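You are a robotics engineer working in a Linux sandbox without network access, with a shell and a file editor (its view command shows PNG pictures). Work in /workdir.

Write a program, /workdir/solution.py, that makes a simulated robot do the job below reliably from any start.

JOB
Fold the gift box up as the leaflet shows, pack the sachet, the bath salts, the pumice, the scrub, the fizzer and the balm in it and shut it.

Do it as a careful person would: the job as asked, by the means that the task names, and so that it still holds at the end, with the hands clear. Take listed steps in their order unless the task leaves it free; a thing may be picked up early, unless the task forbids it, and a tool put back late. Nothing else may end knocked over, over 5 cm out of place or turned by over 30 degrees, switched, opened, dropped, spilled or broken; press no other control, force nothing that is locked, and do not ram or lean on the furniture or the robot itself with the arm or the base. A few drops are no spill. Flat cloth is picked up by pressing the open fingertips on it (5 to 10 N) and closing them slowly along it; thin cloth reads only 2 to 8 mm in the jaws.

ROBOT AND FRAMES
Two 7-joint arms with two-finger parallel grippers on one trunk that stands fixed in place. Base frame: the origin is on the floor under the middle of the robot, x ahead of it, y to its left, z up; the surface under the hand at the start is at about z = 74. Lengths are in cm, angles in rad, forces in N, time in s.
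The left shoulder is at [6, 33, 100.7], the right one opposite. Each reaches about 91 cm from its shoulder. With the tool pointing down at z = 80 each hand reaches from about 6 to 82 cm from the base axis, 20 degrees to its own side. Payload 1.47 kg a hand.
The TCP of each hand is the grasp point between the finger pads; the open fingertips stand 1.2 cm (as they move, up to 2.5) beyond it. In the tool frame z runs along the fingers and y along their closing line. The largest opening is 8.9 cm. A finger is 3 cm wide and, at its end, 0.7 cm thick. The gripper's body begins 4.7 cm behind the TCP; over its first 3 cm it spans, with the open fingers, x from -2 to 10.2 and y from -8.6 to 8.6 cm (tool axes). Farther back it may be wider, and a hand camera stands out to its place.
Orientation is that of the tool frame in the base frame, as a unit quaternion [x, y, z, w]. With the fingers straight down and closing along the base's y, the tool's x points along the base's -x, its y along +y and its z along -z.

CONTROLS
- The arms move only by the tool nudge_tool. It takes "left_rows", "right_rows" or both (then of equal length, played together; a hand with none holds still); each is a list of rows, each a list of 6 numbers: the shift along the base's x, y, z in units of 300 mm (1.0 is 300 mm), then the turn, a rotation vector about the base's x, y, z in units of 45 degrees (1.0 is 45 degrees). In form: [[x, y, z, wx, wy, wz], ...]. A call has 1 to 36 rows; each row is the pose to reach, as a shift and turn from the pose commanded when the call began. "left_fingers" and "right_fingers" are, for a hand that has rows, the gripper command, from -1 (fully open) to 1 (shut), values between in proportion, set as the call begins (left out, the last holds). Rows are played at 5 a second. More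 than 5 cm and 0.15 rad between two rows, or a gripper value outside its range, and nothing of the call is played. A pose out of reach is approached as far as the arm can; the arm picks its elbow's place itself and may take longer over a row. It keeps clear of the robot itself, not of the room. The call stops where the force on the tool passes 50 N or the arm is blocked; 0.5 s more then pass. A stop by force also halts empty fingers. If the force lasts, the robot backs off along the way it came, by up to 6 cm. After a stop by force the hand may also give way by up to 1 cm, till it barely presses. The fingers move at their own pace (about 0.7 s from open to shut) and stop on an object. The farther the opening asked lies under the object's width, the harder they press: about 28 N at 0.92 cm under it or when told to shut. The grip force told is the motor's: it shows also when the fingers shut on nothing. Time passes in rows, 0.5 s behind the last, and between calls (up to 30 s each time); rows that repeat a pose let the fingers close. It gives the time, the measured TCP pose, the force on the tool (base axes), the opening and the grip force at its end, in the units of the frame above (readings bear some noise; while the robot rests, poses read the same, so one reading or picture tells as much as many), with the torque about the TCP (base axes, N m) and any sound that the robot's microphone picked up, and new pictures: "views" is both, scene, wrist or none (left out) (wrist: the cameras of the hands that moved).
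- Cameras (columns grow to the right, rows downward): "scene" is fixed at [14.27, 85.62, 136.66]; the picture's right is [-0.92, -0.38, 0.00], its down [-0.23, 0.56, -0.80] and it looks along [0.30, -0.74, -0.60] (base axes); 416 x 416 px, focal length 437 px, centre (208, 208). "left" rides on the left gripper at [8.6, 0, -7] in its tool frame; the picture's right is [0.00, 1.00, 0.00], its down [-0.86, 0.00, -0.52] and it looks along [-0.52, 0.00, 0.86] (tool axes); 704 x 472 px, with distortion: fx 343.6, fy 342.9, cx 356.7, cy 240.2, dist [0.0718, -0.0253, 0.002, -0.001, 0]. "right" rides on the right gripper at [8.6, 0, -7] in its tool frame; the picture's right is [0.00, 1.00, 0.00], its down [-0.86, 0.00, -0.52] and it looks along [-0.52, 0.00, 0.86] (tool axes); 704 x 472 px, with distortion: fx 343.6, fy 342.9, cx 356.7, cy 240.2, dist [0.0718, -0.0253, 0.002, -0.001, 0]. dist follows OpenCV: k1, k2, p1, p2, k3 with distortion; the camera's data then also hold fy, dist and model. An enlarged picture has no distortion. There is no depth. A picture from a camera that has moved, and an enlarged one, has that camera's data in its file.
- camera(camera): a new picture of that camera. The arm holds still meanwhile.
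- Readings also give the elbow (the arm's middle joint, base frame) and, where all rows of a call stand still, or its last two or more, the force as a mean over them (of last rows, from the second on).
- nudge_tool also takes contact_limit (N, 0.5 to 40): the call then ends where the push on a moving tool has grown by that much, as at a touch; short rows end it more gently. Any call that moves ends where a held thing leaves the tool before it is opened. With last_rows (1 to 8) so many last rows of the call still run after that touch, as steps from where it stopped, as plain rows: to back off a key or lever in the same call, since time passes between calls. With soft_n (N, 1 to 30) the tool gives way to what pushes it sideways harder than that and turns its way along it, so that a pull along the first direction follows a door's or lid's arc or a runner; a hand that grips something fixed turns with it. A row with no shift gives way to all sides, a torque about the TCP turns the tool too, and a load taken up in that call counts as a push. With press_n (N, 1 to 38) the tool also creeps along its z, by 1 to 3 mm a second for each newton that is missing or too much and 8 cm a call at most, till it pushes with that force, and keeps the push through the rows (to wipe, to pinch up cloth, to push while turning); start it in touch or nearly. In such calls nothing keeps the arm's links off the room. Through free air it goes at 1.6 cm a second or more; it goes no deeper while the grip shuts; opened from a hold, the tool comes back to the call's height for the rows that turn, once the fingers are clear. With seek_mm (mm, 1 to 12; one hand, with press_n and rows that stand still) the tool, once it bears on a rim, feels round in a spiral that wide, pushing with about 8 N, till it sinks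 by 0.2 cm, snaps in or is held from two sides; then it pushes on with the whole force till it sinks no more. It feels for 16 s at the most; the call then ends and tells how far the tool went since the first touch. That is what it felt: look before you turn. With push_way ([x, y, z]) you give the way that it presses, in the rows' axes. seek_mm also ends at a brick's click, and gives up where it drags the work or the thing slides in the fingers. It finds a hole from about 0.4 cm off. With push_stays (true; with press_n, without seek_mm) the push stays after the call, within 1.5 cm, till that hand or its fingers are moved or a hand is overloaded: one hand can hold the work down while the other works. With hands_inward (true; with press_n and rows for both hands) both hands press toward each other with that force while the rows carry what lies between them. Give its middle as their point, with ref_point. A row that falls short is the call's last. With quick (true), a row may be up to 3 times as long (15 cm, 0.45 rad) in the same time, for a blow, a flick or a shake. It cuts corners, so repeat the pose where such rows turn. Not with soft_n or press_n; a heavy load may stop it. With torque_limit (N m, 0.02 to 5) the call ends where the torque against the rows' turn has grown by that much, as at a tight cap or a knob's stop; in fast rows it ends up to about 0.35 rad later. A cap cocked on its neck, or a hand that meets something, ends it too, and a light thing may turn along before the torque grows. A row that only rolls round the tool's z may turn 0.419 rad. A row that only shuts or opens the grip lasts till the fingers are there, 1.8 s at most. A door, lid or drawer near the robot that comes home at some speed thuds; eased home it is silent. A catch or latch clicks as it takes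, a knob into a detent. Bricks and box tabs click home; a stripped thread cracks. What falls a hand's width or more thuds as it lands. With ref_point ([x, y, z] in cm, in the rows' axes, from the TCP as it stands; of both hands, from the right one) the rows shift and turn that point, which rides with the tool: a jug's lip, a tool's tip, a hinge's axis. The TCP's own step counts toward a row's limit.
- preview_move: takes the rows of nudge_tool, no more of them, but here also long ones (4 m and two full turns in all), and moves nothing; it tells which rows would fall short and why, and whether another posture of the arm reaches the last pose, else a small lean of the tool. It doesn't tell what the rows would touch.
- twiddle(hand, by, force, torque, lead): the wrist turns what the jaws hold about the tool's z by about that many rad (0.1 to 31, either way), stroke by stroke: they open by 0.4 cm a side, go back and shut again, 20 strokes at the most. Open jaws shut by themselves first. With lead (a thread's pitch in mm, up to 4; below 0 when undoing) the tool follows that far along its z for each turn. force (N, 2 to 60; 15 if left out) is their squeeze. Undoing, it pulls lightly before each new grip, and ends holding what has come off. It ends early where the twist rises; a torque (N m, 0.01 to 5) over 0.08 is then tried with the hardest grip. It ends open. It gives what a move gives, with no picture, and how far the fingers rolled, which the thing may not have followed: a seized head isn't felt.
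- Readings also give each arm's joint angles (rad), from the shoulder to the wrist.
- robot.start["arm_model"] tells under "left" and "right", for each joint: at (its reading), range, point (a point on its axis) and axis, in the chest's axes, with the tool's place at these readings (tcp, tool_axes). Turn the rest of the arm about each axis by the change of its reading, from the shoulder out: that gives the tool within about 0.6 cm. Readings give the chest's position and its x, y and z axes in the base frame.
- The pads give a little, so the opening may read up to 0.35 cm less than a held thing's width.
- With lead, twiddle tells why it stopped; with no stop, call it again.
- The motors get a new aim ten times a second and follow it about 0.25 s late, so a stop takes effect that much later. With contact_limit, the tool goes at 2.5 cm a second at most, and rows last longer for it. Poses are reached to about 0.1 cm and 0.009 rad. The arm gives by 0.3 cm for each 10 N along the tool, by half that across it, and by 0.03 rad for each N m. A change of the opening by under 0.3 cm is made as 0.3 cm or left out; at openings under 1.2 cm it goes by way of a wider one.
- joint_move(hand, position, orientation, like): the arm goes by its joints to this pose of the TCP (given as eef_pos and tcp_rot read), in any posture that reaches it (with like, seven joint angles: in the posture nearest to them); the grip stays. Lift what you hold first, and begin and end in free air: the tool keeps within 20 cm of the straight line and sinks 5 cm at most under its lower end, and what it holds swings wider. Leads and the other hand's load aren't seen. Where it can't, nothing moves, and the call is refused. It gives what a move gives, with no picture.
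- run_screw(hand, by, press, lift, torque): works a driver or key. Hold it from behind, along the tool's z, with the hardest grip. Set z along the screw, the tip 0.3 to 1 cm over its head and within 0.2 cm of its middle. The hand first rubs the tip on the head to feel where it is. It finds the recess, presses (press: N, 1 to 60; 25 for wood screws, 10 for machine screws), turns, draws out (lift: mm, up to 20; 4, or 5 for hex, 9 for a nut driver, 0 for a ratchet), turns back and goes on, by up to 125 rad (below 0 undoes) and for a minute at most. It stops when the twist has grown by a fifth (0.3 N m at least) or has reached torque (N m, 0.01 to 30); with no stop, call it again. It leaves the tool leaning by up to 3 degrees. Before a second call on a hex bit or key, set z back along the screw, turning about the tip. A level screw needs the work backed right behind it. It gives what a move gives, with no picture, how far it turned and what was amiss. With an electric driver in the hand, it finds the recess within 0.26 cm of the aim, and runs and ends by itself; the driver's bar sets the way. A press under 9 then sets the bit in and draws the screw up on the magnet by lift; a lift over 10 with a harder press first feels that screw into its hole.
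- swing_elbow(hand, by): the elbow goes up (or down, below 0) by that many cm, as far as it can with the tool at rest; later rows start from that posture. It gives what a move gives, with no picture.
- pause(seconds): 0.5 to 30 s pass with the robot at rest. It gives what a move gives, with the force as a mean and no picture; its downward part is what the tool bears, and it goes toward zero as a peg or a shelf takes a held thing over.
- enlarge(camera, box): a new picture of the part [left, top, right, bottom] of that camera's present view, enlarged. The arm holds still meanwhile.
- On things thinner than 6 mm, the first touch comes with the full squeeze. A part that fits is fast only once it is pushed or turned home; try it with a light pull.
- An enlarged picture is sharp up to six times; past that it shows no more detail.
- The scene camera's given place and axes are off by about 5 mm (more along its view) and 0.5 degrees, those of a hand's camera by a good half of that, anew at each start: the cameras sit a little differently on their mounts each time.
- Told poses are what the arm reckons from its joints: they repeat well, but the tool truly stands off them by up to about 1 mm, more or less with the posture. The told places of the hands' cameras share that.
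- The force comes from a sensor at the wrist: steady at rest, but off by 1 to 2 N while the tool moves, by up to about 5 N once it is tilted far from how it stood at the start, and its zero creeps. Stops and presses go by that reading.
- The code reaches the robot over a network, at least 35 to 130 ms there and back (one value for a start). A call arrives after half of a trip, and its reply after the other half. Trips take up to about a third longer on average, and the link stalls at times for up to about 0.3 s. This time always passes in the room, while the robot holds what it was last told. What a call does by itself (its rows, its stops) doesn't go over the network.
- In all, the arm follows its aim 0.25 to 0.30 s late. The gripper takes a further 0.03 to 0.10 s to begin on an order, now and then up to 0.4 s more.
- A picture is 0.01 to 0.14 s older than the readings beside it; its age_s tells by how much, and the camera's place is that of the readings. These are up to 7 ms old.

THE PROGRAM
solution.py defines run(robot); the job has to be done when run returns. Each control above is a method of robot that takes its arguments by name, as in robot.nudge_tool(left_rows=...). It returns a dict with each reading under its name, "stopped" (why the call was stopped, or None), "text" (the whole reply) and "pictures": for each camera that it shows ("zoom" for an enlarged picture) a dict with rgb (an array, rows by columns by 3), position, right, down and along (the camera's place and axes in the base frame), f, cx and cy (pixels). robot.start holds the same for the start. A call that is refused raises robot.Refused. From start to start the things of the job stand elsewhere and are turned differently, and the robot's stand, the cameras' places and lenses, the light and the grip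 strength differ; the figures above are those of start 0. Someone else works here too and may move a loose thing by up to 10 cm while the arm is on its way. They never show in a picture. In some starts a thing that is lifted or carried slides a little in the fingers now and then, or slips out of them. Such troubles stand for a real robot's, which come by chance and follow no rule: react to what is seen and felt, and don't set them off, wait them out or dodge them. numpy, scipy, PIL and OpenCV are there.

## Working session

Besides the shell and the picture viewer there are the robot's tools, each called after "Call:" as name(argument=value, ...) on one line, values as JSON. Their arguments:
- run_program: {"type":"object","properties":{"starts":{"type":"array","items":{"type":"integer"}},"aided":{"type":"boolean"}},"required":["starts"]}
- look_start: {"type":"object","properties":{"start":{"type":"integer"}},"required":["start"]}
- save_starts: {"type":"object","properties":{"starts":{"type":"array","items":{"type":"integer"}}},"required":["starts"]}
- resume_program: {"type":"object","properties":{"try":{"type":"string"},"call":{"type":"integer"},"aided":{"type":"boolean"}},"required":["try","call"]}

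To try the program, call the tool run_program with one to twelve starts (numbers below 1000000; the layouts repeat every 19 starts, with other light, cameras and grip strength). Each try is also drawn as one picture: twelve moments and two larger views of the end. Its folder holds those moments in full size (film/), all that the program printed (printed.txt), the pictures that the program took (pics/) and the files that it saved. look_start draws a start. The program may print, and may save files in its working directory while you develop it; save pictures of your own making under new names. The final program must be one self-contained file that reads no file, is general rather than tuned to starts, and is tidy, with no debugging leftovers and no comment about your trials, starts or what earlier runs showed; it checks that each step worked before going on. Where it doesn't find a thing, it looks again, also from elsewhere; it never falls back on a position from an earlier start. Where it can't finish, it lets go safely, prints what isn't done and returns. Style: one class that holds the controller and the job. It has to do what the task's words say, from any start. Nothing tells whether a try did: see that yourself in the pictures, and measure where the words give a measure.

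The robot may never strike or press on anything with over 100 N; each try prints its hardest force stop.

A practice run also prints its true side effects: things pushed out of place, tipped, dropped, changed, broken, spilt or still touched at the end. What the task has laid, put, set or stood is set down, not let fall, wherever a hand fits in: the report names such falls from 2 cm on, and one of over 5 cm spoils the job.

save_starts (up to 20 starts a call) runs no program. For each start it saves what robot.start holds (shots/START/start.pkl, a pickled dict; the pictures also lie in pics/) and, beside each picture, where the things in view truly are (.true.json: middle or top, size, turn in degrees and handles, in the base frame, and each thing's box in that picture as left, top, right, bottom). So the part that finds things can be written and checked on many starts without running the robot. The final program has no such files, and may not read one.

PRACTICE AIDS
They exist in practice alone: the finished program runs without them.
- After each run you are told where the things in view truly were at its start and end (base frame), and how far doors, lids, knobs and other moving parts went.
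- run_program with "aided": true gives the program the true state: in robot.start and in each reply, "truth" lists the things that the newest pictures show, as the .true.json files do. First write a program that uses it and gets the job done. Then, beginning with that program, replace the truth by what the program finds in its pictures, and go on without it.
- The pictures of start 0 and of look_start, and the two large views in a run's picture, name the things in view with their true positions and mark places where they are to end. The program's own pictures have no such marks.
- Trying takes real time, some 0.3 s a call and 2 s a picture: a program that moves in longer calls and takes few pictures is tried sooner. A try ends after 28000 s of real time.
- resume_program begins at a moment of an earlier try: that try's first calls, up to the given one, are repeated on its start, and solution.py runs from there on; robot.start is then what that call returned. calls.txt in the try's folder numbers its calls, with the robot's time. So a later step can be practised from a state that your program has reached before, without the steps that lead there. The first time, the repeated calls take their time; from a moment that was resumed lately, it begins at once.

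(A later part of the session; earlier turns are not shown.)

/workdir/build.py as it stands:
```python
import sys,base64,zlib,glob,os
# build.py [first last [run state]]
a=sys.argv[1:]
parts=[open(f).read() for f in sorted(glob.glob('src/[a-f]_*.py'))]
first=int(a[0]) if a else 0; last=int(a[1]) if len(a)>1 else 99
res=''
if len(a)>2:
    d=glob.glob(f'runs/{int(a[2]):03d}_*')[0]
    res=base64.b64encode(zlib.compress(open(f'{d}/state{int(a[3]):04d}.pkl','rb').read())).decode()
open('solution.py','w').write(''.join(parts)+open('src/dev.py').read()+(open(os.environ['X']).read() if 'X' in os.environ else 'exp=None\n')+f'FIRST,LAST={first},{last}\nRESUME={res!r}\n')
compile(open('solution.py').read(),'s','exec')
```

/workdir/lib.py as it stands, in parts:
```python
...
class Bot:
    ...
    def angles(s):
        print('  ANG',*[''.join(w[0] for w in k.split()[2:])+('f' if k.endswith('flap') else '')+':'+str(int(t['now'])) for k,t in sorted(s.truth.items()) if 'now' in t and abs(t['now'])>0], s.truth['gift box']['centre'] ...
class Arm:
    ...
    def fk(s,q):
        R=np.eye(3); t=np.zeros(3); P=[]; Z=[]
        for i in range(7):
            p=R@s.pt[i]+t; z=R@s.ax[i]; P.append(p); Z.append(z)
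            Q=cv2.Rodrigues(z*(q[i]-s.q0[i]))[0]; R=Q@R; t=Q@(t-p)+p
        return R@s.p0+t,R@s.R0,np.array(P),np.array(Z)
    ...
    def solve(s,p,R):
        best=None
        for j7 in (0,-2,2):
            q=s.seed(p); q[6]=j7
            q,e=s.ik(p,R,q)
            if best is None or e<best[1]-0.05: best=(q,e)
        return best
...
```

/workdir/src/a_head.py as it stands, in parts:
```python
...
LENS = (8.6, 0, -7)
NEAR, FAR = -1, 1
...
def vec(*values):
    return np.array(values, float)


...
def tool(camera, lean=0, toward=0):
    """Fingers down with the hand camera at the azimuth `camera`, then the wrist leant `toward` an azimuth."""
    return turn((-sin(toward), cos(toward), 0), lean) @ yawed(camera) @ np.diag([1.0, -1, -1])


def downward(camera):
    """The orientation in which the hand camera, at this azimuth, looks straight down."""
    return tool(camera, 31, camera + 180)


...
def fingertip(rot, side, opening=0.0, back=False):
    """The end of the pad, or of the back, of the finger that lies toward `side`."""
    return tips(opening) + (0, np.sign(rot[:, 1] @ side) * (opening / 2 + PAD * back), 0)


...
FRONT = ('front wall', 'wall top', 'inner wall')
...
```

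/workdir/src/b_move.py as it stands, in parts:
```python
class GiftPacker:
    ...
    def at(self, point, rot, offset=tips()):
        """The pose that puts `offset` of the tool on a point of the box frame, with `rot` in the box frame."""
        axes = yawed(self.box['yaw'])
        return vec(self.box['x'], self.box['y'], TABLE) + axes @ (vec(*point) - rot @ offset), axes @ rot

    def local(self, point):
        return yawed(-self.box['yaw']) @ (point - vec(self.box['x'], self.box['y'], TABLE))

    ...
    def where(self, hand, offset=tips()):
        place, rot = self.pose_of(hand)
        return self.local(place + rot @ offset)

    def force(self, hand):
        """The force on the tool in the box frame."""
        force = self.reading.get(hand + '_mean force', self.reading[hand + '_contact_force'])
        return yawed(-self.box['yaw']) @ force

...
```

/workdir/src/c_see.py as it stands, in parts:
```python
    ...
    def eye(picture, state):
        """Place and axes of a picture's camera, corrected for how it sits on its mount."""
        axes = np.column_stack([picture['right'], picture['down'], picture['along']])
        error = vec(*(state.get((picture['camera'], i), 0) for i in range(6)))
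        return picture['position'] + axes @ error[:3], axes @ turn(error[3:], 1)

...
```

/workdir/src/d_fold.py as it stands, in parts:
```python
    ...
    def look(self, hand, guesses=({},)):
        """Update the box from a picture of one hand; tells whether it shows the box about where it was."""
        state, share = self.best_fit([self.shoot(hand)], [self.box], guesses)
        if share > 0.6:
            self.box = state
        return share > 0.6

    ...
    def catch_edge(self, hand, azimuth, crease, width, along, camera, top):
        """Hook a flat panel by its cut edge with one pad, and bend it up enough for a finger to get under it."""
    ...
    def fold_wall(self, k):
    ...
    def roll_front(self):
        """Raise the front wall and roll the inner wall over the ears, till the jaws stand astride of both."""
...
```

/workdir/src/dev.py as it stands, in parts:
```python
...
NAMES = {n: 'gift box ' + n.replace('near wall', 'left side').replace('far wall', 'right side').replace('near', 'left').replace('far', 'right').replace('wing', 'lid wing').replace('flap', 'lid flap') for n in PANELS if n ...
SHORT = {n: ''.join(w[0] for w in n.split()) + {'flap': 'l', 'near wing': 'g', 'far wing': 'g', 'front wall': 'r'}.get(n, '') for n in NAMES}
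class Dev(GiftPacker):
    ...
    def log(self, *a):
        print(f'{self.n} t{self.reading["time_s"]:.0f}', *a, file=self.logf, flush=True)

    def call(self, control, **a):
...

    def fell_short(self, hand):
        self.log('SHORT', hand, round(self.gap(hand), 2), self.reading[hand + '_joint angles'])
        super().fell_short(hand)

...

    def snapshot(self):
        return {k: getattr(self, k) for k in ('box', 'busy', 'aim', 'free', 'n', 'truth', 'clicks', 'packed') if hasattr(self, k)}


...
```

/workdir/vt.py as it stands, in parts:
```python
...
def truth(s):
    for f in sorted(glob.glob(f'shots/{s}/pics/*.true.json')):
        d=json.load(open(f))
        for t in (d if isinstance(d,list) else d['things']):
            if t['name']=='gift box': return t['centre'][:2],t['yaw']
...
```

```bash
cd /workdir && sed -n '/^class Arm/,/^class [^A]/p' lib.py | head -50; head -c 600 runs/057_start18/calls.txt; for s in 1 13; do awk '$1<=28' runs/057_start$s/log.txt | grep ' r \[' | sed -E 's/\[ +/[/g; s/ +/ /g' | cut -c1-150; done
```

```text
class Arm:
    def __init__(s,start,h):
        m=start['arm_model'][h]; C=np.array(start['chest axes']).T; c=np.array(start['chest position'])
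        s.q0=np.array(m['at']); s.lim=np.array(m['range']); s.pt=np.array(m['point'])@C.T+c; s.ax=np.array(m['axis'])@C.T
        s.ax/=np.linalg.norm(s.ax,axis=1)[:,None]
        s.p0=C@np.array(m['tcp'])+c; s.R0=C@Rot.from_matrix(np.array(m['tool_axes']).T).as_matrix()
    def fk(s,q):
        R=np.eye(3); t=np.zeros(3); P=[]; Z=[]
        for i in range(7):
            p=R@s.pt[i]+t; z=R@s.ax[i]; P.append(p); Z.append(z)
            Q=cv2.Rodrigues(z*(q[i]-s.q0[i]))[0]; R=Q@R; t=Q@(t-p)+p
        return R@s.p0+t,R@s.R0,np.array(P),np.array(Z)
    def ik(s,p,R,q,bias=True,n=60):
        q=np.array(q,float)
        for it in range(n):
            pp,RR,P,Z=s.fk(q)
            e=np.r_[(p-pp)/30,cv2.Rodrigues(R@RR.T)[0].ravel()]
            J=np.r_[np.cross(Z,pp-P).T/30,Z.T]
            Ji=J.T@np.linalg.inv(J@J.T+1e-3*np.eye(6))
            d=Ji@e
            if bias and it<n-10:
                g=np.zeros(7); g[2]=-q[2]*0.5; d+=g-Ji@(J@g)
            q=np.clip(q+d*min(1,0.4/max(1e-9,abs(d).max())),s.lim[:,0]+.05,s.lim[:,1]-.05)
        pp,RR,P,Z=s.fk(q)
        return q,np.linalg.norm(p-pp)+30*Rot.from_matrix(R@RR.T).magnitude()
    def seed(s,p):
        a=math.atan2(p[1]-s.pt[0][1],p[0]-s.pt[0][0])
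        return A(a*s.ax[0][2],0.3,0,1.5,0,1.3,0)
    def solve(s,p,R):
        best=None
        for j7 in (0,-2,2):
            q=s.seed(p); q[6]=j7
            q,e=s.ik(p,R,q)
            if best is None or e<best[1]-0.05: best=(q,e)
        return best
def jmove(b,h,pose):
    a=Arm(b.r.start if 'arm_model' in b.r.start else START0,h); q,e=a.solve(*pose)
    r=b.take(b.r.joint_move(hand=h,position=[float(x) for x in pose[0]],orientation=[float(x) for x in Rot.from_matrix(pose[1]).as_quat()],like=[float(x) for x in q]))
    b.sync(h); print('jmove',h,q,round(e,2),'->',r[h+'_joint angles'],r['stopped'])
def tool(z,x):
    z=A(*z); z/=np.linalg.norm(z); x=A(*x); x=x-z*(x@z); x/=np.linalg.norm(x)
    return np.array([x,np.cross(z,x),z]).T
def tip(p,R,off): return (p-R@A(*off),R)
def boxframe(b):
    g=b.truth['gift box']; c=A(*g['centre']); c[2]=74; yaw=g['yaw']
    T=b.truth
    if 'gift box lid flap' in T and 'gift box inner wall' in T and abs(T['gift box back wall']['now'])<1 and abs(T['gift box front wall']['now'])<1:
        d=A(*T['gift box lid flap']['pivot'])-A(*T['gift box inner wall']['pivot']); yaw=math.degrees(math.atan2(-d[0],d[1]))
    Rb=Rz(yaw); b.Rb=Rb; b.c=c
    return (lambda *p: c+Rb@A(*p)),Rb
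1 6.2 s joint_move
2 9.8 s joint_move
3 9.9 s camera
4 11.0 s nudge_tool
5 11.0 s camera
6 13.1 s nudge_tool
7 13.2 s camera
8 15.6 s nudge_tool
9 15.6 s camera
10 21.4 s nudge_tool
11 22.4 s nudge_tool
12 26.2 s nudge_tool
13 28.0 s nudge_tool
14 28.0 s camera
15 30.4 s nudge_tool
16 31.4 s nudge_tool
17 31.6 s camera
18 34.2 s nudge_tool
19 35.2 s nudge_tool
20 36.8 s nudge_tool
21 37.9 s nudge_tool
22 38.0 s camera
23 41.2 s nudge_tool
24 42.2 s nudge_tool
25 42.3 s camera
26 45.5 s nudge_tool
27 46.5 s nudge_tool
28 48.8 s nudge_tool
29 50.2 s nudge_tool
30 51.4 s nudge_tool
31 53.0 s nudg2 t10 . swing_in_right r [-40.34 -6.17 27.51] [0.2 -0.1 0.2] 8.88 [-0.9 -0.7 1.2 2. 0.6 1.5 0.2] -18.0
12 t27 . travel r [-8.17 -3.02 17.59] [0. -0.1 0.7] 8.88 [-1.7 -1.1 1.9 1.3 0.9 0.9 0.2] -7.0
13 t28 . travel r [-8.14 -3.02 17.51] [-0.1 0.2 0.2] 8.88 [-1.6 -1.1 1.9 1.3 0.9 0.8 0.2] -7.0
15 t31 . travel r [-7.54 -4.47 11.96] [-0.2 0.3 0.2] 8.88 [-2. -0.9 2.4 1.3 1.2 0.8 -1.1] -12.0
16 t33 . travel r [-7.59 -4.59 11.54] [-0.3 0.5 0.1] 8.88 [-2. -0.9 2.4 1.3 1.2 0.8 -1.1] -12.0
18 t36 . travel r [-13.24 -9.82 19.61] [0.1 0.4 0.4] 8.88 [-2.1 -0.8 2.2 1.2 1.1 1.3 0.1] -15.0
19 t37 . travel r [-13.22 -9.83 19.59] [0.1 0.1 0.1] 8.88 [-2.1 -0.8 2.2 1.2 1.1 1.3 0.1] -15.0
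28 t52 . travel r [-0.07 -10.51 12.21] [-0.1 0.2 0.1] 0.0 [-2.3 -1.2 2.4 0.9 1.3 0.9 -1.2] -14.0
2 t10 . swing_in_right r [-0.15 -34.55 27.61] [0.1 0. 0. ] 8.88 [-0.9 -0.7 1.2 2. 0.6 1.5 0.2] -17.0
12 t25 . travel r [-1.26 -8.58 17.47] [-0.7 0.2 -1. ] 8.88 [-1.2 -1. 1.8 1.7 0.9 0.8 0.3] -7.0
13 t26 . travel r [-1.24 -8.58 17.44] [-0.5 0.1 -0.9] 8.88 [-1.2 -1. 1.8 1.7 0.9 0.8 0.3] -7.0
15 t29 . travel r [0.34 -8.79 11.9 ] [-0.4 0.5 -0.6] 8.88 [-1.6 -0.7 2.3 1.8 1.2 0.6 -1.1] -12.0
16 t30 . travel r [0.39 -8.85 11.49] [-0.5 0.3 -0.4] 8.88 [-1.6 -0.7 2.3 1.8 1.2 0.6 -1.1] -12.0
18 t33 . travel r [12.96 -14.18 18.71] [0. 0.4 0.6] 8.88 [-2. -0.9 2.1 1.2 1. 1.4 0.2] -12.0
19 t34 . travel r [12.95 -14.16 18.72] [-0.1 0.5 -0.1] 8.88 [-2. -0.9 2.1 1.2 1. 1.4 0.2] -12.0
28 t50 . travel r [-0.07 -10.48 12.11] [-0.5 0.4 -0.1] 0.0 [-1.8 -0.6 2.4 1.8 1.4 0.9 -1.8] -15.0
```

```bash
cd /workdir && cat > t7.py <<'E'
from t2 import *
def follow(q,p1,R1,n=25):
    p0,R0,_,_=a.fk(q); w=cv2.Rodrigues(R1@R0.T)[0].ravel(); q=q.copy(); out=[]
    for t in np.linspace(0,1,n+1)[1:]:
        p,R=p0+(p1-p0)*t,cv2.Rodrigues(w*t)[0]@R0
        for it in range(8):
            pp,RR,P,Z=a.fk(q); e=np.r_[(p-pp)/30,cv2.Rodrigues(R@RR.T)[0].ravel()]
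            J=np.r_[np.cross(Z,pp-P).T/30,Z.T]; q=q+J.T@np.linalg.solve(J@J.T+1e-4*np.eye(6),e)
        out.append(q.copy())
    return out
if __name__=='__main__':
  q=vec(-0.9,-0.7,1.2,2.,0.6,1.5,0.2)
  for bx,by in ((41.7,21.7),(53.7,26),(67.6,23.2)):
    R=downward(10); p=vec(bx-2,by-7,104)-R@LENS
    Q=follow(q,p,R)
    for x in Q[4::5]: print(x.round(1),a.fk(x)[2][3].round(),a.fk(x)[2][5].round())
    print()
  print(a.lim, a.fk(q)[2].round(1))
E
python3 t7.py
```

```text
[-0.8 -0.8  1.2  2.1  0.7  1.4  0.2] [ -4. -16. 123.] [ 29.  -4. 124.]
[-0.8 -0.9  1.3  2.1  0.8  1.2  0.2] [ -6. -15. 121.] [ 26.  -1. 121.]
[-0.7 -0.9  1.4  2.1  0.8  1.1  0.3] [ -8. -14. 119.] [ 23.   2. 118.]
[-0.7 -1.   1.5  2.1  0.9  1.   0.3] [ -9. -13. 117.] [ 20.   5. 115.]
[-0.7 -1.1  1.5  2.   1.   0.9  0.3] [-10. -12. 114.] [ 18.   8. 111.]

[-0.9 -0.7  1.3  2.   0.7  1.4  0.2] [ -1. -15. 123.] [ 32.  -3. 124.]
[-1.  -0.8  1.4  1.9  0.7  1.2  0.2] [ -1. -13. 122.] [ 31.   1. 121.]
[-1.  -0.9  1.6  1.9  0.8  1.1  0.3] [ -1. -11. 120.] [ 30.   5. 118.]
[-1.1 -1.   1.7  1.8  0.9  1.   0.3] [ -0.  -9. 117.] [ 30.   9. 115.]
[-1.2 -1.1  1.8  1.7  0.9  0.8  0.3] [  1.  -7. 114.] [ 30.  13. 111.]

[-1.  -0.7  1.4  1.9  0.6  1.3  0.2] [  1. -15. 124.] [ 35.  -4. 124.]
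[-1.2 -0.8  1.6  1.8  0.7  1.2  0.2] [  4. -12. 122.] [ 36.   0. 121.]
[-1.4 -0.8  1.7  1.7  0.8  1.1  0.2] [  6. -10. 120.] [ 38.   4. 118.]
[-1.5 -1.   1.8  1.5  0.9  1.   0.2] [  9.  -8. 116.] [ 41.   7. 115.]
[-1.6 -1.1  1.9  1.3  0.9  0.9  0.2] [ 13.  -7. 113.] [ 43.  11. 111.]

[[-3.05  3.05]
 [-2.02  2.06]
 [-3.05  3.05]
 [-0.05  3.16]
 [-3.05  3.05]
 [-1.66  3.11]
 [-3.05  3.05]] [[  6.  -33.  100.7]
 [  6.  -33.  100.7]
 [ -5.7 -18.2 123.1]
 [ -1.  -16.3 124.3]
 [ 32.9  -7.5 126.9]
 [ 32.9  -7.5 126.9]
 [ 40.2  -7.1 116.9]]
```

```bash
cd /workdir && ls runs/057_start18/film | head -20 && python3 - <<'E'
import cv2,glob,numpy as np
f=sorted(glob.glob('runs/057_start13/film/*'))
print(f)
E
```

```text
00_0s.png
01_6s.png
02_13s.png
03_13s.png
04_21s.png
05_28s.png
06_34s.png
07_41s.png
08_47s.png
09_47s.png
10_53s.png
11_57s.png
['runs/057_start13/film/00_0s.png', 'runs/057_start13/film/01_22s.png', 'runs/057_start13/film/02_45s.png', 'runs/057_start13/film/03_61s.png', 'runs/057_start13/film/04_84s.png', 'runs/057_start13/film/05_108s.png', 'runs/057_start13/film/06_134s.png', 'runs/057_start13/film/07_175s.png', 'runs/057_start13/film/08_209s.png', 'runs/057_start13/film/09_245s.png', 'runs/057_start13/film/10_291s.png', 'runs/057_start13/film/11_321s.png']
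```

```bash
cd /workdir && for r in 050 052; do grep -E 'roll_front|lock_front|straddle' runs/${r}_start18/log.txt | head -12| sed -E 's/\[ +/[/g; s/ +/ /g' | cut -c1-110; done; ls runs/057_start1/film runs/057_start1/pics | tr '\n' ' ' | cut -c1-1500; cat > sh.py <<'E'
import sys,cv2,glob,numpy as np
# sh.py run_start cols scale names...
d=glob.glob('runs/'+sys.argv[1].zfill(3)+'*')[0] if '_' not in sys.argv[1] else 'runs/'+sys.argv[1]
cols,S=int(sys.argv[2]),float(sys.argv[3]); ims=[]
for n in sys.argv[4:]:
    for f in sorted(glob.glob(f'{d}/pics/{n}*.png')+glob.glob(f'{d}/film/{n}*.png')):
        im=cv2.imread(f); cv2.putText(im,f.split('/')[-1][:-4],(5,20),0,0.6,(0,0,255),2); ims.append(im)
H=max(i.shape[0] for i in ims); W=max(i.shape[1] for i in ims)
ims=[np.pad(i,((0,H-i.shape[0]),(0,W-i.shape[1]),(0,0))) for i in ims]
while len(ims)%cols: ims.append(ims[0]*0)
cv2.imwrite('v/a.png',cv2.resize(np.vstack([np.hstack(ims[i:i+cols]) for i in range(0,len(ims),cols)]),None,fx=S,fy=S,interpolation=cv2.INTER_AREA))
E
```

```text
208 t393 . roll_front r [0.03 -6.78 5.55] [0.1 0. 4.4] 4.23 [-1.5 -0.9 2.1 1.6 0.8 1.1 0.4] -8.0
209 t395 . roll_front r [0.06 -6.62 4.79] [-2.4 -3.1 8.3] 4.28 [-1.5 -0.9 2.2 1.6 0.8 1.1 0.4] -8.0
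210 t396 . roll_front r [0.12 -6.53 3.56] [0.9 0.4 4.1] 4.28 [-1.5 -0.9 2.2 1.6 0.8 1.1 0.4] -8.0
211 t398 . roll_front r [0.12 -6.37 2.77] [0.6 2.1 6.6] 4.4 [-1.5 -0.9 2.2 1.6 0.9 1.1 0.4] -8.0
212 t400 . roll_front r [0.11 -6.42 1.75] [0.7 0.8 7.1] 4.45 [-1.5 -1. 2.2 1.6 0.9 1.1 0.4] -7.0
213 t402 . roll_front r [0.09 -6.8 1.57] [0.1 -1.9 6. ] 3.25 [-1.5 -0.9 2.2 1.6 0.9 1. 0.4] -7.0
215 t406 . roll_front r [0.07 -7.27 1.56] [1.8 1.3 2.8] 2.35 [-1.5 -0.9 2.2 1.6 0.9 1. 0.4] -7.0
216 t408 . roll_front r [0.06 -7.42 1.57] [3.7 6.9 1. ] 2.16 [-1.5 -0.9 2.2 1.7 0.9 1. 0.4] -7.0
217 t409 . roll_front r [0.01 -7.54 1.57] [3.8 9.8 0.3] 2.04 [-1.5 -0.9 2.2 1.7 0.9 1. 0.4] -8.0
218 t411 . roll_front r [-0.06 -7.91 1.62] [3.6 11.5 0.8] 1.6 [-1.5 -0.9 2.2 1.7 0.9 1. 0.4] -8.0
219 t413 . roll_front r [-0.09 -8.08 1.6 ] [4.5 12.5 0.6] 1.32 [-1.5 -0.9 2.2 1.7 0.9 1. 0.4] -8.0
220 t414 . roll_front r [-0.04 -7.93 1.5 ] [-0.2 0.4 0.2] 3.05 [-1.5 -0.9 2.2 1.7 0.9 1. 0.4] -8.0
234 t435 . straddle_front r [0.03 -5.93 5.52] [2.3 -2. -1.9] 6.05 [-1.5 -0.7 2.2 2. 1.6 0.8 -0.3] -12.0
235 t436 . straddle_front r [0.03 -6.61 4.89] [1.2 -2.1 0.8] 4.2 [-1.5 -0.7 2.2 1.9 1.3 0.9 0. ] -11.0
236 t438 . straddle_front r [0.04 -6.62 4.15] [-1. -2.6 0.5] 4.17 [-1.5 -1. 2.1 1.6 0.9 1.1 0.4] -7.0
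237 t439 . lock_front r [0.03 -6.66 4.01] [0.3 -1.1 1.2] 4.17 [-1.5 -1. 2.1 1.6 0.9 1.1 0.4] -7.0
238 t440 . lock_front r [0.03 -6.65 3.07] [-0.7 -0.5 0.7] 4.17 [-1.5 -1. 2.1 1.6 0.9 1.1 0.4] -7.0
239 t442 . lock_front r [-0. -6.66 2.21] [-0.1 0.4 1. ] 4.17 [-1.5 -1. 2.1 1.6 0.9 1.1 0.4] -7.0
240 t444 . lock_front r [0.02 -6.64 1.25] [0.1 1.3 0.8] 4.17 [-1.5 -1. 2.1 1.6 0.9 1.1 0.4] -7.0
241 t445 . lock_front r [-0.04 -6.82 1.25] [-0.6 -1. 0.1] 3.33 [-1.5 -1. 2.1 1.6 0.9 1.1 0.4] -7.0
242 t447 . lock_front r [0.18 -7.77 1.39] [-2.1 -7.3 0. ] 1.09 [-1.5 -1. 2.1 1.7 0.9 1.1 0.4] -7.0
243 t448 . lock_front r [-0.02 -7.72 1.47] [-0.2 -0. -0.1] 2.97 [-1.5 -1. 2.1 1.7 0.9 1.1 0.4] -7.0
244 t449 . lock_front r [-0.01 -7.83 7.5 ] [-0.1 0.3 0.5] 2.97 [-1.4 -0.9 2. 1.7 0.9 1.2 0.4] -8.0
246 t452 . lock_front r [0.07 -7.62 5.64] [-0.4 0.3 0. ] 0.0 [-1.5 -0.9 2.1 1.7 0.9 1.1 0.4] -8.0
runs/057_start1/film: 00_0s.png 01_42s.png 02_79s.png 03_115s.png 04_164s.png 05_241s.png 06_336s.png 07_474s.png 08_584s.png 09_601s.png 10_695s.png 11_701s.png  runs/057_start1/pics: 000_left.json 000_left.png 000_right.json 000_right.png 000_scene.json 000_scene.png 004_right.json 004_right.png 007_left.json 007_left.png 009_left.json 009_left.png 011_left.json 011_left.png 018_right.json 018_right.png 021_right.json 021_right.png 027_left.json 027_left.png 031_left.json 031_left.png 037_right.json 037_right.png 045_left.json 045_left.png 062_left.json 062_left.png 063_right.json 063_right.png 064_scene.json 064_scene.png 067_left.json 067_left.png 068_right.json 068_right.png 072_right.json 072_right.png 079_left.json 079_left.png 095_left.json 095_left.png 096_right.json 096_right.png 100_left.json 100_left.png 101_right.json 101_right.png 104_right.json 104_right.png 111_left.json 111_left.png 127_left.json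 127_left.png 128_right.json 128_right.png 131_right.json 131_right.png 139_left.json 139_left.png 148_left.json 148_left.png 162_left.json 162_left.png 163_right.json 163_right.png 166_right.json 166_right.png 173_left.json 173_left.png 187_left.json 187_left.png 188_right.json 188_right.png 192_right.json 192_right.png 198_left.json 198_left.png 207_left.json 207_left.png 221_left.json 221_left.png 222_right.json 222_right.png 226_right.json 226_right.png 232_left.json 232_left.png 239_left.json 239_left.png 242_left.json 242_left.png 249_left.json 249_left.png 256_
```

```bash
cd /workdir && python3 - <<'E'
from ed import *
s=open('src/dev.py').read()
s=s.replace("    def fell_short(self, hand):","""    trace = 0

    def move(self, hand, poses, opening=None, **k):
        if not self.trace or len(poses) < 4: return super().move(hand, poses, opening, **k)
        for p in poses[self.trace - 1::self.trace] + poses[-1:]:
            super().move(hand, [p], opening, **{**k, 'hold': 1}); o = 'left' if hand == 'right' else 'right'
            self.log('      other', self.where(o), self.force(o).round(1))

    def fell_short(self, hand):""")
open('src/dev.py','w').write(s)
E
cat > x.py <<'E'
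def exp(s):
    s.trace=2
    s.fold_wall(FAR)
E
X=x.py python3 - <<'E'
import re
s=open('/workdir/build.py').read()
s=s.replace("""d=glob.glob(f'runs/{int(a[2]):03d}_*')[0]""","""d=glob.glob(f'runs/{int(a[2]):03d}_*')[0] if '_' not in a[2] else 'runs/'+a[2]""")
open('/workdir/build.py','w').write(s)
E
X=x.py python3 build.py 0 0 057_start13 103; cat > ll.sh <<'E'
#!/bin/bash
# ll.sh dir a b : log lines without joint angles
awk -v a=${2:-0} -v b=${3:-9999} '$1>=a && $1<=b' runs/$1*/log.txt | sed -E 's/\[ +/[/g; s/ +/ /g; s/ \]/]/g; s/ \[[^]]*\]( -?[0-9]+\.0)?$/\1/' | cut -c1-150
E
chmod +x ll.sh
```

```text
(no output)
```

Call:
resume_program(try="057_start13", call=103, aided=true)

```text
start 13: the program ran to its end; ended at 266 s after 54 calls; force stops 0; side effects: none; picture: runs/058_start13/film.png
truly, at the start (base frame, cm): gift box middle [53.7, 25.8, 74.1], turned -23.0 degrees; sachet middle [57.9, -7.2, 75.6], turned -8.0 degrees; gift box inside top [53.7, 26.0, 74.3], turned -23.0 degrees; bath salts middle [62.7, -26.2, 75.7], turned -17.0 degrees; pumice middle [55.9, -15.8, 75.5], turned -12.0 degrees; scrub middle [54.2, -24.4, 75.6], turned -20.0 degrees; fizzer middle [66.5, -9.0, 75.6], turned -12.0 degrees; balm middle [64.6, -17.6, 75.4], turned -2.0 degrees; gift box inner wall middle [47.5, 11.0, 74.1], turned to -0.0 degrees (shut 90.0, open 0.0); gift box wall top middle [48.5, 13.5, 74.1], turned to -0.0 degrees (shut 90.0, open 0.0); pink toiletry tray middle [60.2, -16.7, 74.6], turned -12.0 degrees; gift box front wall middle [49.6, 16.0, 74.1], turned to -0.0 degrees (shut 90.0, open 0.0); gift box left front ear middle [38.4, 20.5, 74.1], turned to -0.0 degrees (shut 90.0, open 0.0); gift box right front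 ear middle [60.6, 11.2, 74.1], turned to -0.0 degrees (shut 90.0, open 0.0); gift box left side middle [42.5, 30.5, 74.1], turned to 0.0 degrees (shut 90.0, open 0.0); gift box right side middle [64.8, 21.1, 74.1], turned to 0.0 degrees (shut 90.0, open 0.0)
truly, at the end (base frame, cm): gift box middle [43.0, 20.4, 74.1], turned -2.0 degrees; sachet middle [57.9, -7.2, 75.6], turned -8.0 degrees; gift box inside top [43.0, 20.6, 74.3], turned -2.0 degrees; bath salts middle [62.7, -26.2, 75.7], turned -17.0 degrees; pumice middle [55.9, -15.8, 75.5], turned -12.0 degrees; fizzer middle [66.5, -9.0, 75.6], turned -12.0 degrees; gift box right front ear middle [53.0, 9.3, 76.5], turned to -12.5 degrees (shut 90.0, open 0.0); gift box inner wall middle [42.4, 4.4, 74.2], turned to -0.0 degrees (shut 90.0, open 0.0); gift box left back ear middle [32.3, 31.0, 76.4], turned to -29.4 degrees (shut 90.0, open 0.0); gift box wall top middle [42.5, 7.1, 74.2], turned to 0.2 degrees (shut 90.0, open 0.0); gift box back wall middle [43.4, 31.0, 74.1], turned to -0.0 degrees (shut 90.0, open 0.0); gift box front wall middle [42.6, 9.8, 74.2], turned to 0.0 degrees (shut 90.0, open 0.0); gift box right back ear middle [53.8, 30.4, 76.5], turned to -12.6 degrees (shut 90.0, open 0.0); gift box left side middle [33.2, 20.8, 76.6], turned to 86.1 degrees (shut 90.0, open 0.0); gift box lid middle [43.8, 41.0, 74.1], turned to 0.0 degrees (shut 90.0, open 0.0); gift box right side middle [52.8, 20.0, 76.6], turned to 87.1 degrees (shut 90.0, open 0.0)
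truly, parts that move: gift box inner wall turns from 90 (shut) to 0 (open) degrees: -0 at the start, -0 to -0 on the way, -0 at the end; gift box wall top turns from 90 (shut) to 0 (open) degrees: -0 at the start, -0 to 0.2 on the way, 0.2 at the end; gift box front wall turns from 90 (shut) to 0 (open) degrees: -0 at the start, -0 to -0 on the way, 0 at the end; gift box left front ear turns from 90 (shut) to 0 (open) degrees: -0 at the start, -55.9 to -0 on the way, -29.4 at the end; gift box right front ear turns from 90 (shut) to 0 (open) degrees: -0 at the start, -27.9 to -0 on the way, -12.5 at the end; gift box left side turns from 90 (shut) to 0 (open) degrees: 0 at the start, 0 to 153.8 on the way, 86.1 at the end; gift box right side turns from 90 (shut) to 0 (open) degrees: 0 at the start, 0 to 146.7 on the way, 87.1 at the end; gift box left back ear turns from 90 (shut) to 0 (open) degrees: 0 at the start, -55.9 to 0 on the way, -29.4 at the end
done 157 265.8
```

```bash
cd /workdir && ./ll.sh 058 107 150
```

```text
107 t195 . move r [-4.48 -3.03 1.54] [-0.2 0.3 0.5] 0.0 -13.0
108 t196 . move r [-4.45 -2.97 1.25] [-1.9 -1.8 6.6] 0.0 -12.0
109 t198 . move r [-4.33 -2.85 1.2] [-8.1 -8.9 30.5] 0.0 -12.0
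110 t203 . move l [10.59 -2.9 11.58] [-0.1 -0.4 0.5] 8.84
111 t204 . move l [10.59 -2.85 3.96] [-0.5 -0.9 0.1] 8.84
112 t204 look1 l 51/66 43.07 20.39 -2.1 e(0.1 -0.0 -0.1) nw86 nfe-30 nbe-29
113 t206 . move l [10.53 -2.86 -0.14] [-0.4 -0.5 0.1] 8.88
114 t208 . move l [10.61 -2.83 -0.88] [-0.2 -0.7 0.3] 8.88
115 t209 . move l [10.7 -2.87 -1.04] [0. -0.3 3.5] 8.92
116 t211 . move l [9.94 -2.87 -1.05] [12. -0.8 3.] 8.92
117 t212 . move l [9.92 -2.86 -0.95] [17.4 -0.4 0.7] 8.92
117 t212 other [-4.45 -2.99 1.23]
118 t213 . move l [9.91 -2.84 -0.8] [15.9 0.3 0.2] 8.92
118 t213 other [-4.46 -2.98 1.23]
119 t214 . move l [9.82 -2.84 -0.25] [15.5 -0. 0.1] 8.92
119 t214 other [-4.49 -2.97 1.21]
120 t216 . move l [9.71 -2.81 0.25] [16.2 -0.1 0.1] 8.92
120 t216 other [-4.5 -2.96 1.21]
121 t217 . move l [9.69 -2.8 0.26] [16. -0. 0.2] 8.92
121 t217 other [-4.5 -2.95 1.21]
122 t218 . move l [9.37 -2.81 1.05] [13.4 0.1 2.3] 8.92
122 t218 other [-4.51 -2.95 1.21]
123 t219 . move l [8.99 -2.8 1.65] [12. 0.6 3.3] 8.92
123 t219 other [-4.51 -2.94 1.21]
124 t220 . move l [8.56 -2.8 2.22] [11.8 0.2 5.3] 8.92
124 t220 other [-4.52 -2.94 1.21]
125 t221 . move l [8.04 -2.77 2.67] [10.8 0.3 7.1] 8.92
125 t221 other [-4.52 -2.93 1.21]
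126 t222 . move l [7.48 -2.77 3.06] [9.8 0.5 10.] 8.92
126 t222 other [-4.52 -2.93 1.21]
127 t223 . move l [7.46 -2.78 3.07] [9.7 0.4 10.] 8.92
127 t223 other [-4.52 -2.92 1.21]
128 t225 . move l [11.86 -2.89 5.9] [0. -0.5 0.1] 8.88
129 t225 look2 l 49/54 42.98 20.53 -2.0 e(-0.0 0.0 -0.0) nw86 nfe-30 nbe-29 fw28
130 t226 . move l [15.91 -3.02 7.55] [0.1 -0.7 0.5] 0.0
131 t227 . move l [15.94 -2.96 6.01] [-0.3 -0.4 0.3] 0.0
132 t228 . move l [15.48 -3. 1.17] [8.7 -1.8 5.] 0.0
132 t228 other [-4.43 -3.03 1.22]
133 t229 . move l [14.94 -2.98 2.19] [10.6 -1.6 6.6] 0.0
133 t229 other [-4.43 -3.03 1.21]
134 t230 . move l [13.86 -2.99 3.27] [10.1 -1.8 10.1] 0.0
134 t230 other [-4.43 -3.02 1.21]
135 t231 . move l [12.26 -3. 4.03] [7.3 -0.8 15.1] 0.0
135 t231 other [-4.43 -3.02 1.21]
136 t232 . move l [10.11 -2.96 4.12] [1.3 -0.7 10.] 0.0
136 t232 other [-4.43 -3.01 1.21]
137 t234 . move l [8.98 -2.98 3.82] [1.5 -1.8 4.] 0.0
137 t234 other [-4.42 -3.01 1.21]
138 t235 . move l [8.39 -2.99 3.52] [0.4 -0.6 4.9] 0.0
138 t235 other [-4.42 -3. 1.21]
139 t236 . move l [7.86 -2.96 3.12] [0.9 -1.1 4.2] 0.0
139 t236 other [-4.42 -2.99 1.22]
140 t237 . move l [7.64 -2.93 2.86] [2.1 -1.1 5.] 0.0
140 t237 other [-4.41 -2.99 1.22]
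141 t238 . move l [7.49 -2.9 2.65] [3.7 -0.7 7.8] 0.0
141 t238 other [-4.41 -2.98 1.22]
142 t239 . move l [7.26 -2.91 2.42] [1.9 -0.4 13.] 0.0
142 t239 other [-4.41 -2.98 1.22]
143 t240 . move l [7.21 -2.9 2.31] [2. 0.5 13.] 0.0
143 t240 other [-4.39 -2.99 1.23]
144 t248 . fold_wall l [7.15 -2.93 2.23] [1.8 0.4 12.] 0.0
144 t248 . fold_wall r [-4.37 -2.97 1.23] [-7.5 -5.9 33.9] 0.0 -12.0
145 t250 . move l [7.99 -2.91 3.19] [1.4 0.3 0.5] 0.0
145 t250 other [-4.36 -2.96 1.23]
146 t251 . move l [9.12 -2.96 3.84] [-0.1 -0.1 1.7] 0.0
146 t251 other [-4.36 -2.96 1.23]
147 t252 . move l [10.49 -2.95 4.16] [-0.4 -0.1 5.3] 0.0
147 t252 other [-4.36 -2.96 1.23]
148 t253 . move l [12.61 -2.88 9.01] [0.2 -0.6 0.] 0.0
148 t253 other [-4.35 -2.95 1.23]
149 t254 . move l [12.67 -2.94 9.] [0.1 -0.5 0.1] 0.0
149 t254 other [-4.34 -2.95 1.23]
150 t256 . fold_wall r [-4.57 -3.42 3.24] [-0.3 0.2 0.5] 0.0 -13.0
```

```bash
cd /workdir && grep other runs/058*/log.txt | sed -E 's/\[ +/[/g; s/ +/ /g' | awk '{printf "%s %s %s %s; ", $1,$(NF-2),$(NF-1),$NF}'; grep -h STOP runs/057_start13/log.txt; python3 sh.py 057_start13 3 0.6 09_ 1[67][0-9]_left 1[67][0-9]_right
```

```text
117 [-8.1 -8.4 33.9]; 118 [-8. -8.4 34.1]; 119 [-8.1 -8.3 34.1]; 120 [-8.2 -8.2 33.8]; 121 [-8.2 -8.2 33.9]; 122 [-8.2 -7.9 33.7]; 123 [-8.1 -7.8 33.6]; 124 [-8.1 -7.5 33.5]; 125 [-8.1 -7.6 33.7]; 126 [-7.8 -7.7 33.4]; 127 [-8. -7.5 33.4]; 132 [-7.4 -6.8 32.7]; 133 [-8.5 -7.5 34.9]; 134 [-8.6 -7.1 34.7]; 135 [-8.5 -6.9 34.5]; 136 [-8.4 -6.9 34.4]; 137 [-8.3 -7. 34.5]; 138 [-8.2 -6.8 34.3]; 139 [-8.3 -6.8 34.5]; 140 [-8.1 -6.6 34.3]; 141 [-8. -6.6 34.2]; 142 [-7.7 -6.2 33.9]; 143 -6.2 34. ]; 145 [-7.5 -5.9 34.1]; 146 [-7.4 -5.9 33.9]; 147 [-7.2 -5.4 33.7]; 148 [-7.1 -5.3 33.5]; 149 [-7.1 -5.3 33.6]; 123 t226 STOP stopped in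 row 14 (right hand): the force on the tool passed its limit at 50 N (the readings are from after th
```

```bash
cd /workdir && python3 - <<'E'
s=open('src/dev.py').read()
s=s.replace("""self.log('      other', self.where(o), self.force(o).round(1))""","""self.log('      other', *self.force(o).round(), self.angles(hand) if getattr(self, 'watch', 0) else '')""")
s=s.replace("""    def snapshot(self):""","""    def angles(self, h):
        self.call('camera', camera=h); g = self.truth['gift box']
        return ' '.join(f"{SHORT[n]}{self.truth[NAMES[n]]['now']:.0f}" for n in self.watch if NAMES[n] in self.truth) + ' ' + str(self.local(vec(*g['centre']))[:2].round(1))

    def snapshot(self):""")
open('src/dev.py','w').write(s)
E
cat > x.py <<'E'
def exp(s):
    s.watch=FRONT+('far front ear','near front ear','far wall')
    s.catch_edge('right', -90, 13.3, 5.05, vec(0, 0, 0), 0, 60)
    s.look('right', guesses=[dict(zip(FRONT, (0, a, a))) for a in (12, 20, 0)])
    s.trace=2
    s.roll_front()
    rot=tool(0)
    s.move('right', [s.at((0, -4.6, z), rot, fingertip(rot, (0, 1, 0), 4.2)) for z in (5,4.5,4.5,4,4,3.5,3.5,3,3)], step=0.4, hold=2)
E
X=x.py python3 build.py 0 0 057_start1 252
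```

```text
(no output)
```

Call:
resume_program(try="057_start1", call=252, aided=true)

```text
start 1: the program ran to its end; ended at 515 s after 49 calls; force stops 0; side effects: gift box is still touched; picture: runs/059_start1/film.png
truly, at the start (base frame, cm): gift box middle [67.9, 23.4, 74.1], turned 38.0 degrees; sachet middle [58.6, -13.4, 75.6], turned 65.0 degrees; gift box inside top [67.8, 23.6, 74.3], turned 38.0 degrees; bath salts middle [78.1, -14.5, 75.7], turned 56.0 degrees; pumice middle [66.2, -17.9, 75.5], turned 61.0 degrees; scrub middle [74.0, -22.0, 75.6], turned 53.0 degrees; fizzer middle [62.8, -5.8, 75.6], turned 61.0 degrees; balm middle [70.5, -10.2, 75.4], turned 71.0 degrees; gift box left back ear middle [51.9, 24.2, 74.1], turned to 0.0 degrees (shut 90.0, open 0.0); gift box left side middle [58.4, 16.0, 74.1], turned to 0.0 degrees (shut 90.0, open 0.0); gift box left lid wing middle [46.2, 33.0, 74.1], turned to 0.0 degrees (shut 90.0, open 0.0); pink toiletry tray middle [68.3, -14.0, 74.6], turned 61.0 degrees; gift box left front ear middle [65.1, 7.5, 74.1], turned to -0.0 degrees (shut 90.0, open 0.0); gift box back wall middle [61.3, 31.7, 74.1], turned to -0.0 degrees (shut 90.0, open 0.0); gift box lid middle [55.1, 39.6, 74.1], turned to -0.0 degrees (shut 90.0, open 0.0); gift box front wall middle [74.4, 15.1, 74.1], turned to -0.0 degrees (shut 90.0, open 0.0)
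truly, at the end (base frame, cm): gift box middle [58.0, 23.2, 74.1], turned 1.0 degrees; sachet middle [58.6, -13.4, 75.6], turned 65.0 degrees; gift box inside top [58.0, 23.4, 74.3], turned 1.0 degrees; bath salts middle [78.1, -14.5, 75.7], turned 56.0 degrees; pumice middle [66.2, -17.9, 75.5], turned 61.0 degrees; scrub middle [74.0, -22.0, 75.6], turned 53.0 degrees; fizzer middle [62.8, -5.8, 75.6], turned 61.0 degrees; balm middle [70.5, -10.2, 75.4], turned 71.0 degrees; gift box front wall middle [58.1, 12.7, 74.2], turned to 0.3 degrees (shut 90.0, open 0.0); gift box left front ear middle [51.3, 15.0, 76.6], turned to 84.9 degrees (shut 90.0, open 0.0); gift box back wall middle [57.8, 33.8, 74.1], turned to 0.0 degrees (shut 90.0, open 0.0); gift box right front ear middle [65.1, 15.0, 76.8], turned to 79.6 degrees (shut 90.0, open 0.0); gift box left back ear middle [50.8, 30.9, 76.6], turned to 90.2 degrees (shut 90.0, open 0.0); gift box wall top middle [58.2, 9.9, 74.3], turned to 17.4 degrees (shut 90.0, open 0.0); gift box right back ear middle [65.0, 31.2, 76.7], turned to 89.3 degrees (shut 90.0, open 0.0); gift box inner wall middle [58.2, 7.4, 75.2], turned to 3.3 degrees (shut 90.0, open 0.0)
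truly, parts that move: gift box left back ear turns from 90 (shut) to 0 (open) degrees: 0 at the start, -36.1 to 152.7 on the way, 90.2 at the end; gift box left side turns from 90 (shut) to 0 (open) degrees: 0 at the start, 0 to 148.6 on the way, 88.4 at the end; gift box left lid wing turns from 90 (shut) to 0 (open) degrees: 0 at the start, 0 to 0.1 on the way, 0.1 at the end; gift box left front ear turns from 90 (shut) to 0 (open) degrees: -0 at the start, -36.2 to 145.5 on the way, 84.9 at the end; gift box back wall turns from 90 (shut) to 0 (open) degrees: -0 at the start, -0.6 to -0 on the way, 0 at the end; gift box lid turns from 90 (shut) to 0 (open) degrees: -0 at the start, -0 to 0.4 on the way, -0 at the end; gift box front wall turns from 90 (shut) to 0 (open) degrees: -0 at the start, -0 to 3.3 on the way, 0.3 at the end; gift box right back ear turns from 90 (shut) to 0 (open) degrees: 0 at the start, -23.5 to 151.7 on the way, 89.3 at the end
done 301 514.9
```

```bash
cd /workdir && ./ll.sh 059 263 | awk '/other/{ $1="";$2="";$3=""; print p, "|", $0; next} {p=$1" "$6" "$7" "$8" "$9" "$10" "$11" "$12}'
```

```text
266 [0.03 -20.75 0.47] [1.1 -1.9 1.] 4.2 |    -4.0 3.0 24.0 fwr-0 wt8 iw-1 ffe80 nfe85 fw86
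268 [0. -20.12 2.31] [-0.2 -1.8 0.4] 4.2 |    -4.0 2.0 24.0 fwr2 wt20 iw4 ffe80 nfe85 fw86
270 [0.01 -19.07 4.06] [0.5 -0.3 0.2] 4.2 |    -3.0 2.0 24.0 fwr0 wt17 iw3 ffe80 nfe85 fw86
272 [-0.01 -17.78 5.58] [0.2 -0.1 0.1] 4.2 |    -4.0 2.0 24.0 fwr0 wt17 iw3 ffe80 nfe85 fw86
274 [0.03 -16.18 6.77] [0.3 -0.3 0.] 4.2 |    -4.0 2.0 24.0 fwr0 wt17 iw3 ffe80 nfe85 fw86
276 [0.03 -14.36 7.59] [0.3 -0. 0.1] 4.2 |    -4.0 2.0 24.0 fwr0 wt17 iw3 ffe80 nfe85 fw86
278 [0.01 -12.44 8.1] [0.4 -0.1 0.1] 4.2 |    -4.0 2.0 24.0 fwr0 wt17 iw3 ffe80 nfe85 fw86
280 [0.05 -10.41 8.16] [0.4 -0.1 0.5] 4.2 |    -3.0 2.0 24.0 fwr0 wt17 iw3 ffe80 nfe85 fw86
282 [-0.01 -8.97 8.27] [0.3 -0.1 0.2] 4.2 |    -4.0 2.0 24.0 fwr0 wt17 iw3 ffe80 nfe85 fw86
284 [0.05 -7.98 7.52] [0.3 -0.4 0.] 4.2 |    -4.0 2.0 24.0 fwr0 wt17 iw3 ffe80 nfe85 fw86
286 [0.05 -7.24 6.51] [0.1 -0. 0.3] 4.2 |    -4.0 2.0 24.0 fwr0 wt17 iw3 ffe80 nfe85 fw86
288 [0.01 -6.9 5.24] [0.3 -0.2 0.3] 4.2 |    -3.0 2.0 23.0 fwr0 wt17 iw3 ffe80 nfe85 fw86
290 [0.02 -6.91 5.25] [0.3 -0.2 0.3] 4.2 |    -4.0 2.0 24.0 fwr0 wt17 iw3 ffe80 nfe85 fw86
292 [0.21 -6.73 4.62] [-0.3 -3.6 2.8] 4.2 |    -3.0 3.0 24.0 fwr0 wt17 iw3 ffe80 nfe85 fw86
294 [0.02 -6.66 3.96] [0.4 -0.1 0.1] 4.2 |    -4.0 2.0 25.0 fwr0 wt17 iw3 ffe80 nfe85 fw86
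296 [0.04 -6.73 3.43] [0.4 -0.4 0.3] 4.2 |    -4.0 2.0 25.0 fwr0 wt17 iw3 ffe80 nfe85 fw86
298 [-0.01 -6.64 2.97] [0.2 -0.4 0.5] 4.2 |    -4.0 2.0 24.0 fwr0 wt17 iw3 ffe80 nfe85 fw86
300 [0. -6.65 2.97] [0.3 -0.2 0.3] 4.2 |    -4.0 2.0 25.0 fwr0 wt17 iw3 ffe80 nfe85 fw86
```

```bash
cd /workdir && sed -i 's/for p in poses\[self.trace - 1::self.trace\] + poses\[-1:\]:/for i in range(0, len(poses), self.trace):/; s/super().move(hand, \[p\], opening/super().move(hand, poses[i:i + self.trace], opening/' src/dev.py && X=x.py python3 build.py 0 0 057_start1 252
cat > tr.sh <<'E'
./ll.sh $1 $2 $3 | awk '/other/{ $1="";$2="";$3=""; print p, "|", $0; next} {p=$1" "$6" "$7" "$8" "$9" "$10" "$11" "$12}' | sed -E 's/ +/ /g; s/\.0 / /g'
E
chmod +x tr.sh
```

```text
(no output)
```

Call:
resume_program(try="057_start1", call=252, aided=true)

```text
start 1: the program ran to its end; ended at 517 s after 47 calls; force stops 0; side effects: gift box is still touched; gift box inner is still touched; picture: runs/060_start1/film.png
truly, at the start (base frame, cm): gift box middle [67.9, 23.4, 74.1], turned 38.0 degrees; sachet middle [58.6, -13.4, 75.6], turned 65.0 degrees; gift box inside top [67.8, 23.6, 74.3], turned 38.0 degrees; bath salts middle [78.1, -14.5, 75.7], turned 56.0 degrees; pumice middle [66.2, -17.9, 75.5], turned 61.0 degrees; scrub middle [74.0, -22.0, 75.6], turned 53.0 degrees; fizzer middle [62.8, -5.8, 75.6], turned 61.0 degrees; balm middle [70.5, -10.2, 75.4], turned 71.0 degrees; gift box left back ear middle [51.9, 24.2, 74.1], turned to 0.0 degrees (shut 90.0, open 0.0); gift box left side middle [58.4, 16.0, 74.1], turned to 0.0 degrees (shut 90.0, open 0.0); gift box left lid wing middle [46.2, 33.0, 74.1], turned to 0.0 degrees (shut 90.0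, open 0.0); pink toiletry tray middle [68.3, -14.0, 74.6], turned 61.0 degrees; gift box left front ear middle [65.1, 7.5, 74.1], turned to -0.0 degrees (shut 90.0, open 0.0); gift box back wall middle [61.3, 31.7, 74.1], turned to -0.0 degrees (shut 90.0, open 0.0); gift box lid middle [55.1, 39.6, 74.1], turned to -0.0 degrees (shut 90.0, open 0.0); gift box front wall middle [74.4, 15.1, 74.1], turned to -0.0 degrees (shut 90.0, open 0.0)
truly, at the end (base frame, cm): gift box middle [58.0, 23.3, 74.1], turned 1.0 degrees; gift box inside top [58.0, 23.4, 74.3], turned 1.0 degrees; bath salts middle [78.1, -14.5, 75.7], turned 56.0 degrees; scrub middle [74.0, -22.0, 75.6], turned 53.0 degrees; balm middle [70.5, -10.2, 75.4], turned 71.0 degrees; gift box inner wall middle [58.1, 17.6, 78.6], turned to 13.6 degrees (shut 90.0, open 0.0); gift box wall top middle [58.1, 14.9, 78.9], turned to 91.9 degrees (shut 90.0, open 0.0); gift box front wall middle [58.1, 14.8, 76.6], turned to 83.9 degrees (shut 90.0, open 0.0); gift box back wall middle [57.8, 33.8, 74.1], turned to 0.0 degrees (shut 90.0, open 0.0); gift box left front ear middle [51.4, 15.8, 76.5], turned to 99.3 degrees (shut 90.0, open 0.0); gift box left back ear middle [51.0, 31.0, 76.5], turned to 90.2 degrees (shut 90.0, open 0.0); gift box right front ear middle [64.8, 16.2, 76.5], turned to 103.9 degrees (shut 90.0, open 0.0); gift box right back ear middle [64.7, 31.2, 76.5], turned to 89.3 degrees (shut 90.0, open 0.0); gift box left side middle [48.4, 23.1, 76.6], turned to 91.2 degrees (shut 90.0, open 0.0); gift box right side middle [67.5, 23.4, 76.6], turned to 91.8 degrees (shut 90.0, open 0.0); gift box lid middle [57.7, 43.9, 74.1], turned to -0.0 degrees (shut 90.0, open 0.0)
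truly, parts that move: gift box left back ear turns from 90 (shut) to 0 (open) degrees: 0 at the start, 0 to 90.3 on the way, 90.2 at the end; gift box left side turns from 90 (shut) to 0 (open) degrees: 0 at the start, 0 to 91.2 on the way, 91.2 at the end; gift box left lid wing turns from 90 (shut) to 0 (open) degrees: 0 at the start, 0 to 0 on the way, 0 at the end; gift box left front ear turns from 90 (shut) to 0 (open) degrees: -0 at the start, -0 to 99.5 on the way, 99.3 at the end; gift box back wall turns from 90 (shut) to 0 (open) degrees: -0 at the start, -0 to -0 on the way, 0 at the end; gift box lid turns from 90 (shut) to 0 (open) degrees: -0 at the start, -0 to -0 on the way, -0 at the end; gift box front wall turns from 90 (shut) to 0 (open) degrees: -0 at the start, -0 to 83.9 on the way, 83.9 at the end; gift box right back ear turns from 90 (shut) to 0 (open) degrees: 89.4 at the start, 89.3 to 89.4 on the way, 89.3 at the end
done 299 517.1
```

```bash
cd /workdir && ./tr.sh 060 263
```

```text
266 [0.28 -21.32 1.2] [-4. -7.5 14.8] 4.39 | -4 2 24 fwr-0 wt14 iw2 ffe80 nfe85 fw86
268 [-0. -20.21 2.25] [1.5 -2.2 0.2] 4.2 | -4 2 25 fwr3 wt20 iw6 ffe80 nfe85 fw86
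270 [-0.02 -19.22 4.04] [-0.1 -2.4 -0.5] 4.2 | -4 2 25 fwr10 wt26 iw9 ffe80 nfe85 fw86
272 [-0. -17.9 5.49] [0.7 -2.8 -0.7] 4.2 | -4 2 25 fwr17 wt32 iw12 ffe80 nfe85 fw86
274 [-0. -16.28 6.7] [1. -2.5 0.2] 4.24 | -4 2 25 fwr28 wt34 iw13 ffe80 nfe85 fw86
276 [-0. -14.51 7.52] [1. -2.6 1.1] 4.28 | -4 2 25 fwr38 wt34 iw13 ffe80 nfe85 fw85
278 [-0. -12.53 8.09] [1.5 -2.5 1.7] 4.28 | -4 2 25 fwr50 wt34 iw13 ffe80 nfe85 fw83
280 [0.01 -10.48 8.13] [-0.4 -2. 2.7] 4.32 | -4 2 25 fwr61 wt34 iw13 ffe80 nfe86 fw83
282 [-0.02 -9.03 8.3] [1.1 -1.8 2.4] 4.32 | -4 2 25 fwr73 wt32 iw12 ffe80 nfe88 fw83
284 [-0.05 -7.85 7.69] [1.2 -0.6 3.8] 4.39 | -4 2 25 fwr77 wt35 iw14 ffe80 nfe88 fw83
286 [-0.02 -7.15 6.71] [1.4 -0.3 4.3] 4.44 | -4 2 25 fwr74 wt44 iw16 ffe86 nfe88 fw83
288 [-0.02 -6.84 5.51] [0.5 -0.8 4.9] 4.32 | -4 2 25 fwr68 wt74 iw15 ffe85 nfe87 fw83
290 [-0.03 -6.6 5.09] [-0.3 -1.6 9.6] 4.32 | -4 2 24 fwr73 wt85 iw13 ffe93 nfe88 fw83
292 [-0.01 -6.47 4.74] [-4.6 -4.5 12.] 4.32 | -3 2 24 fwr79 wt90 iw12 ffe100 nfe94 fw83
294 [0.11 -6.36 4.44] [-3.3 -5.4 13.3] 4.32 | -3 3 25 fwr84 wt92 iw12 ffe105 nfe100 fw83
296 [0.12 -6.31 4.31] [-2. -3. 17.8] 4.44 | -4 3 25 fwr84 wt92 iw13 ffe104 nfe99 fw83
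298 [0.13 -6.33 4.29] [-1.5 -2.4 17.6] 4.44 | -3 3 25 fwr84 wt92 iw14 ffe104 nfe99 fw83
```

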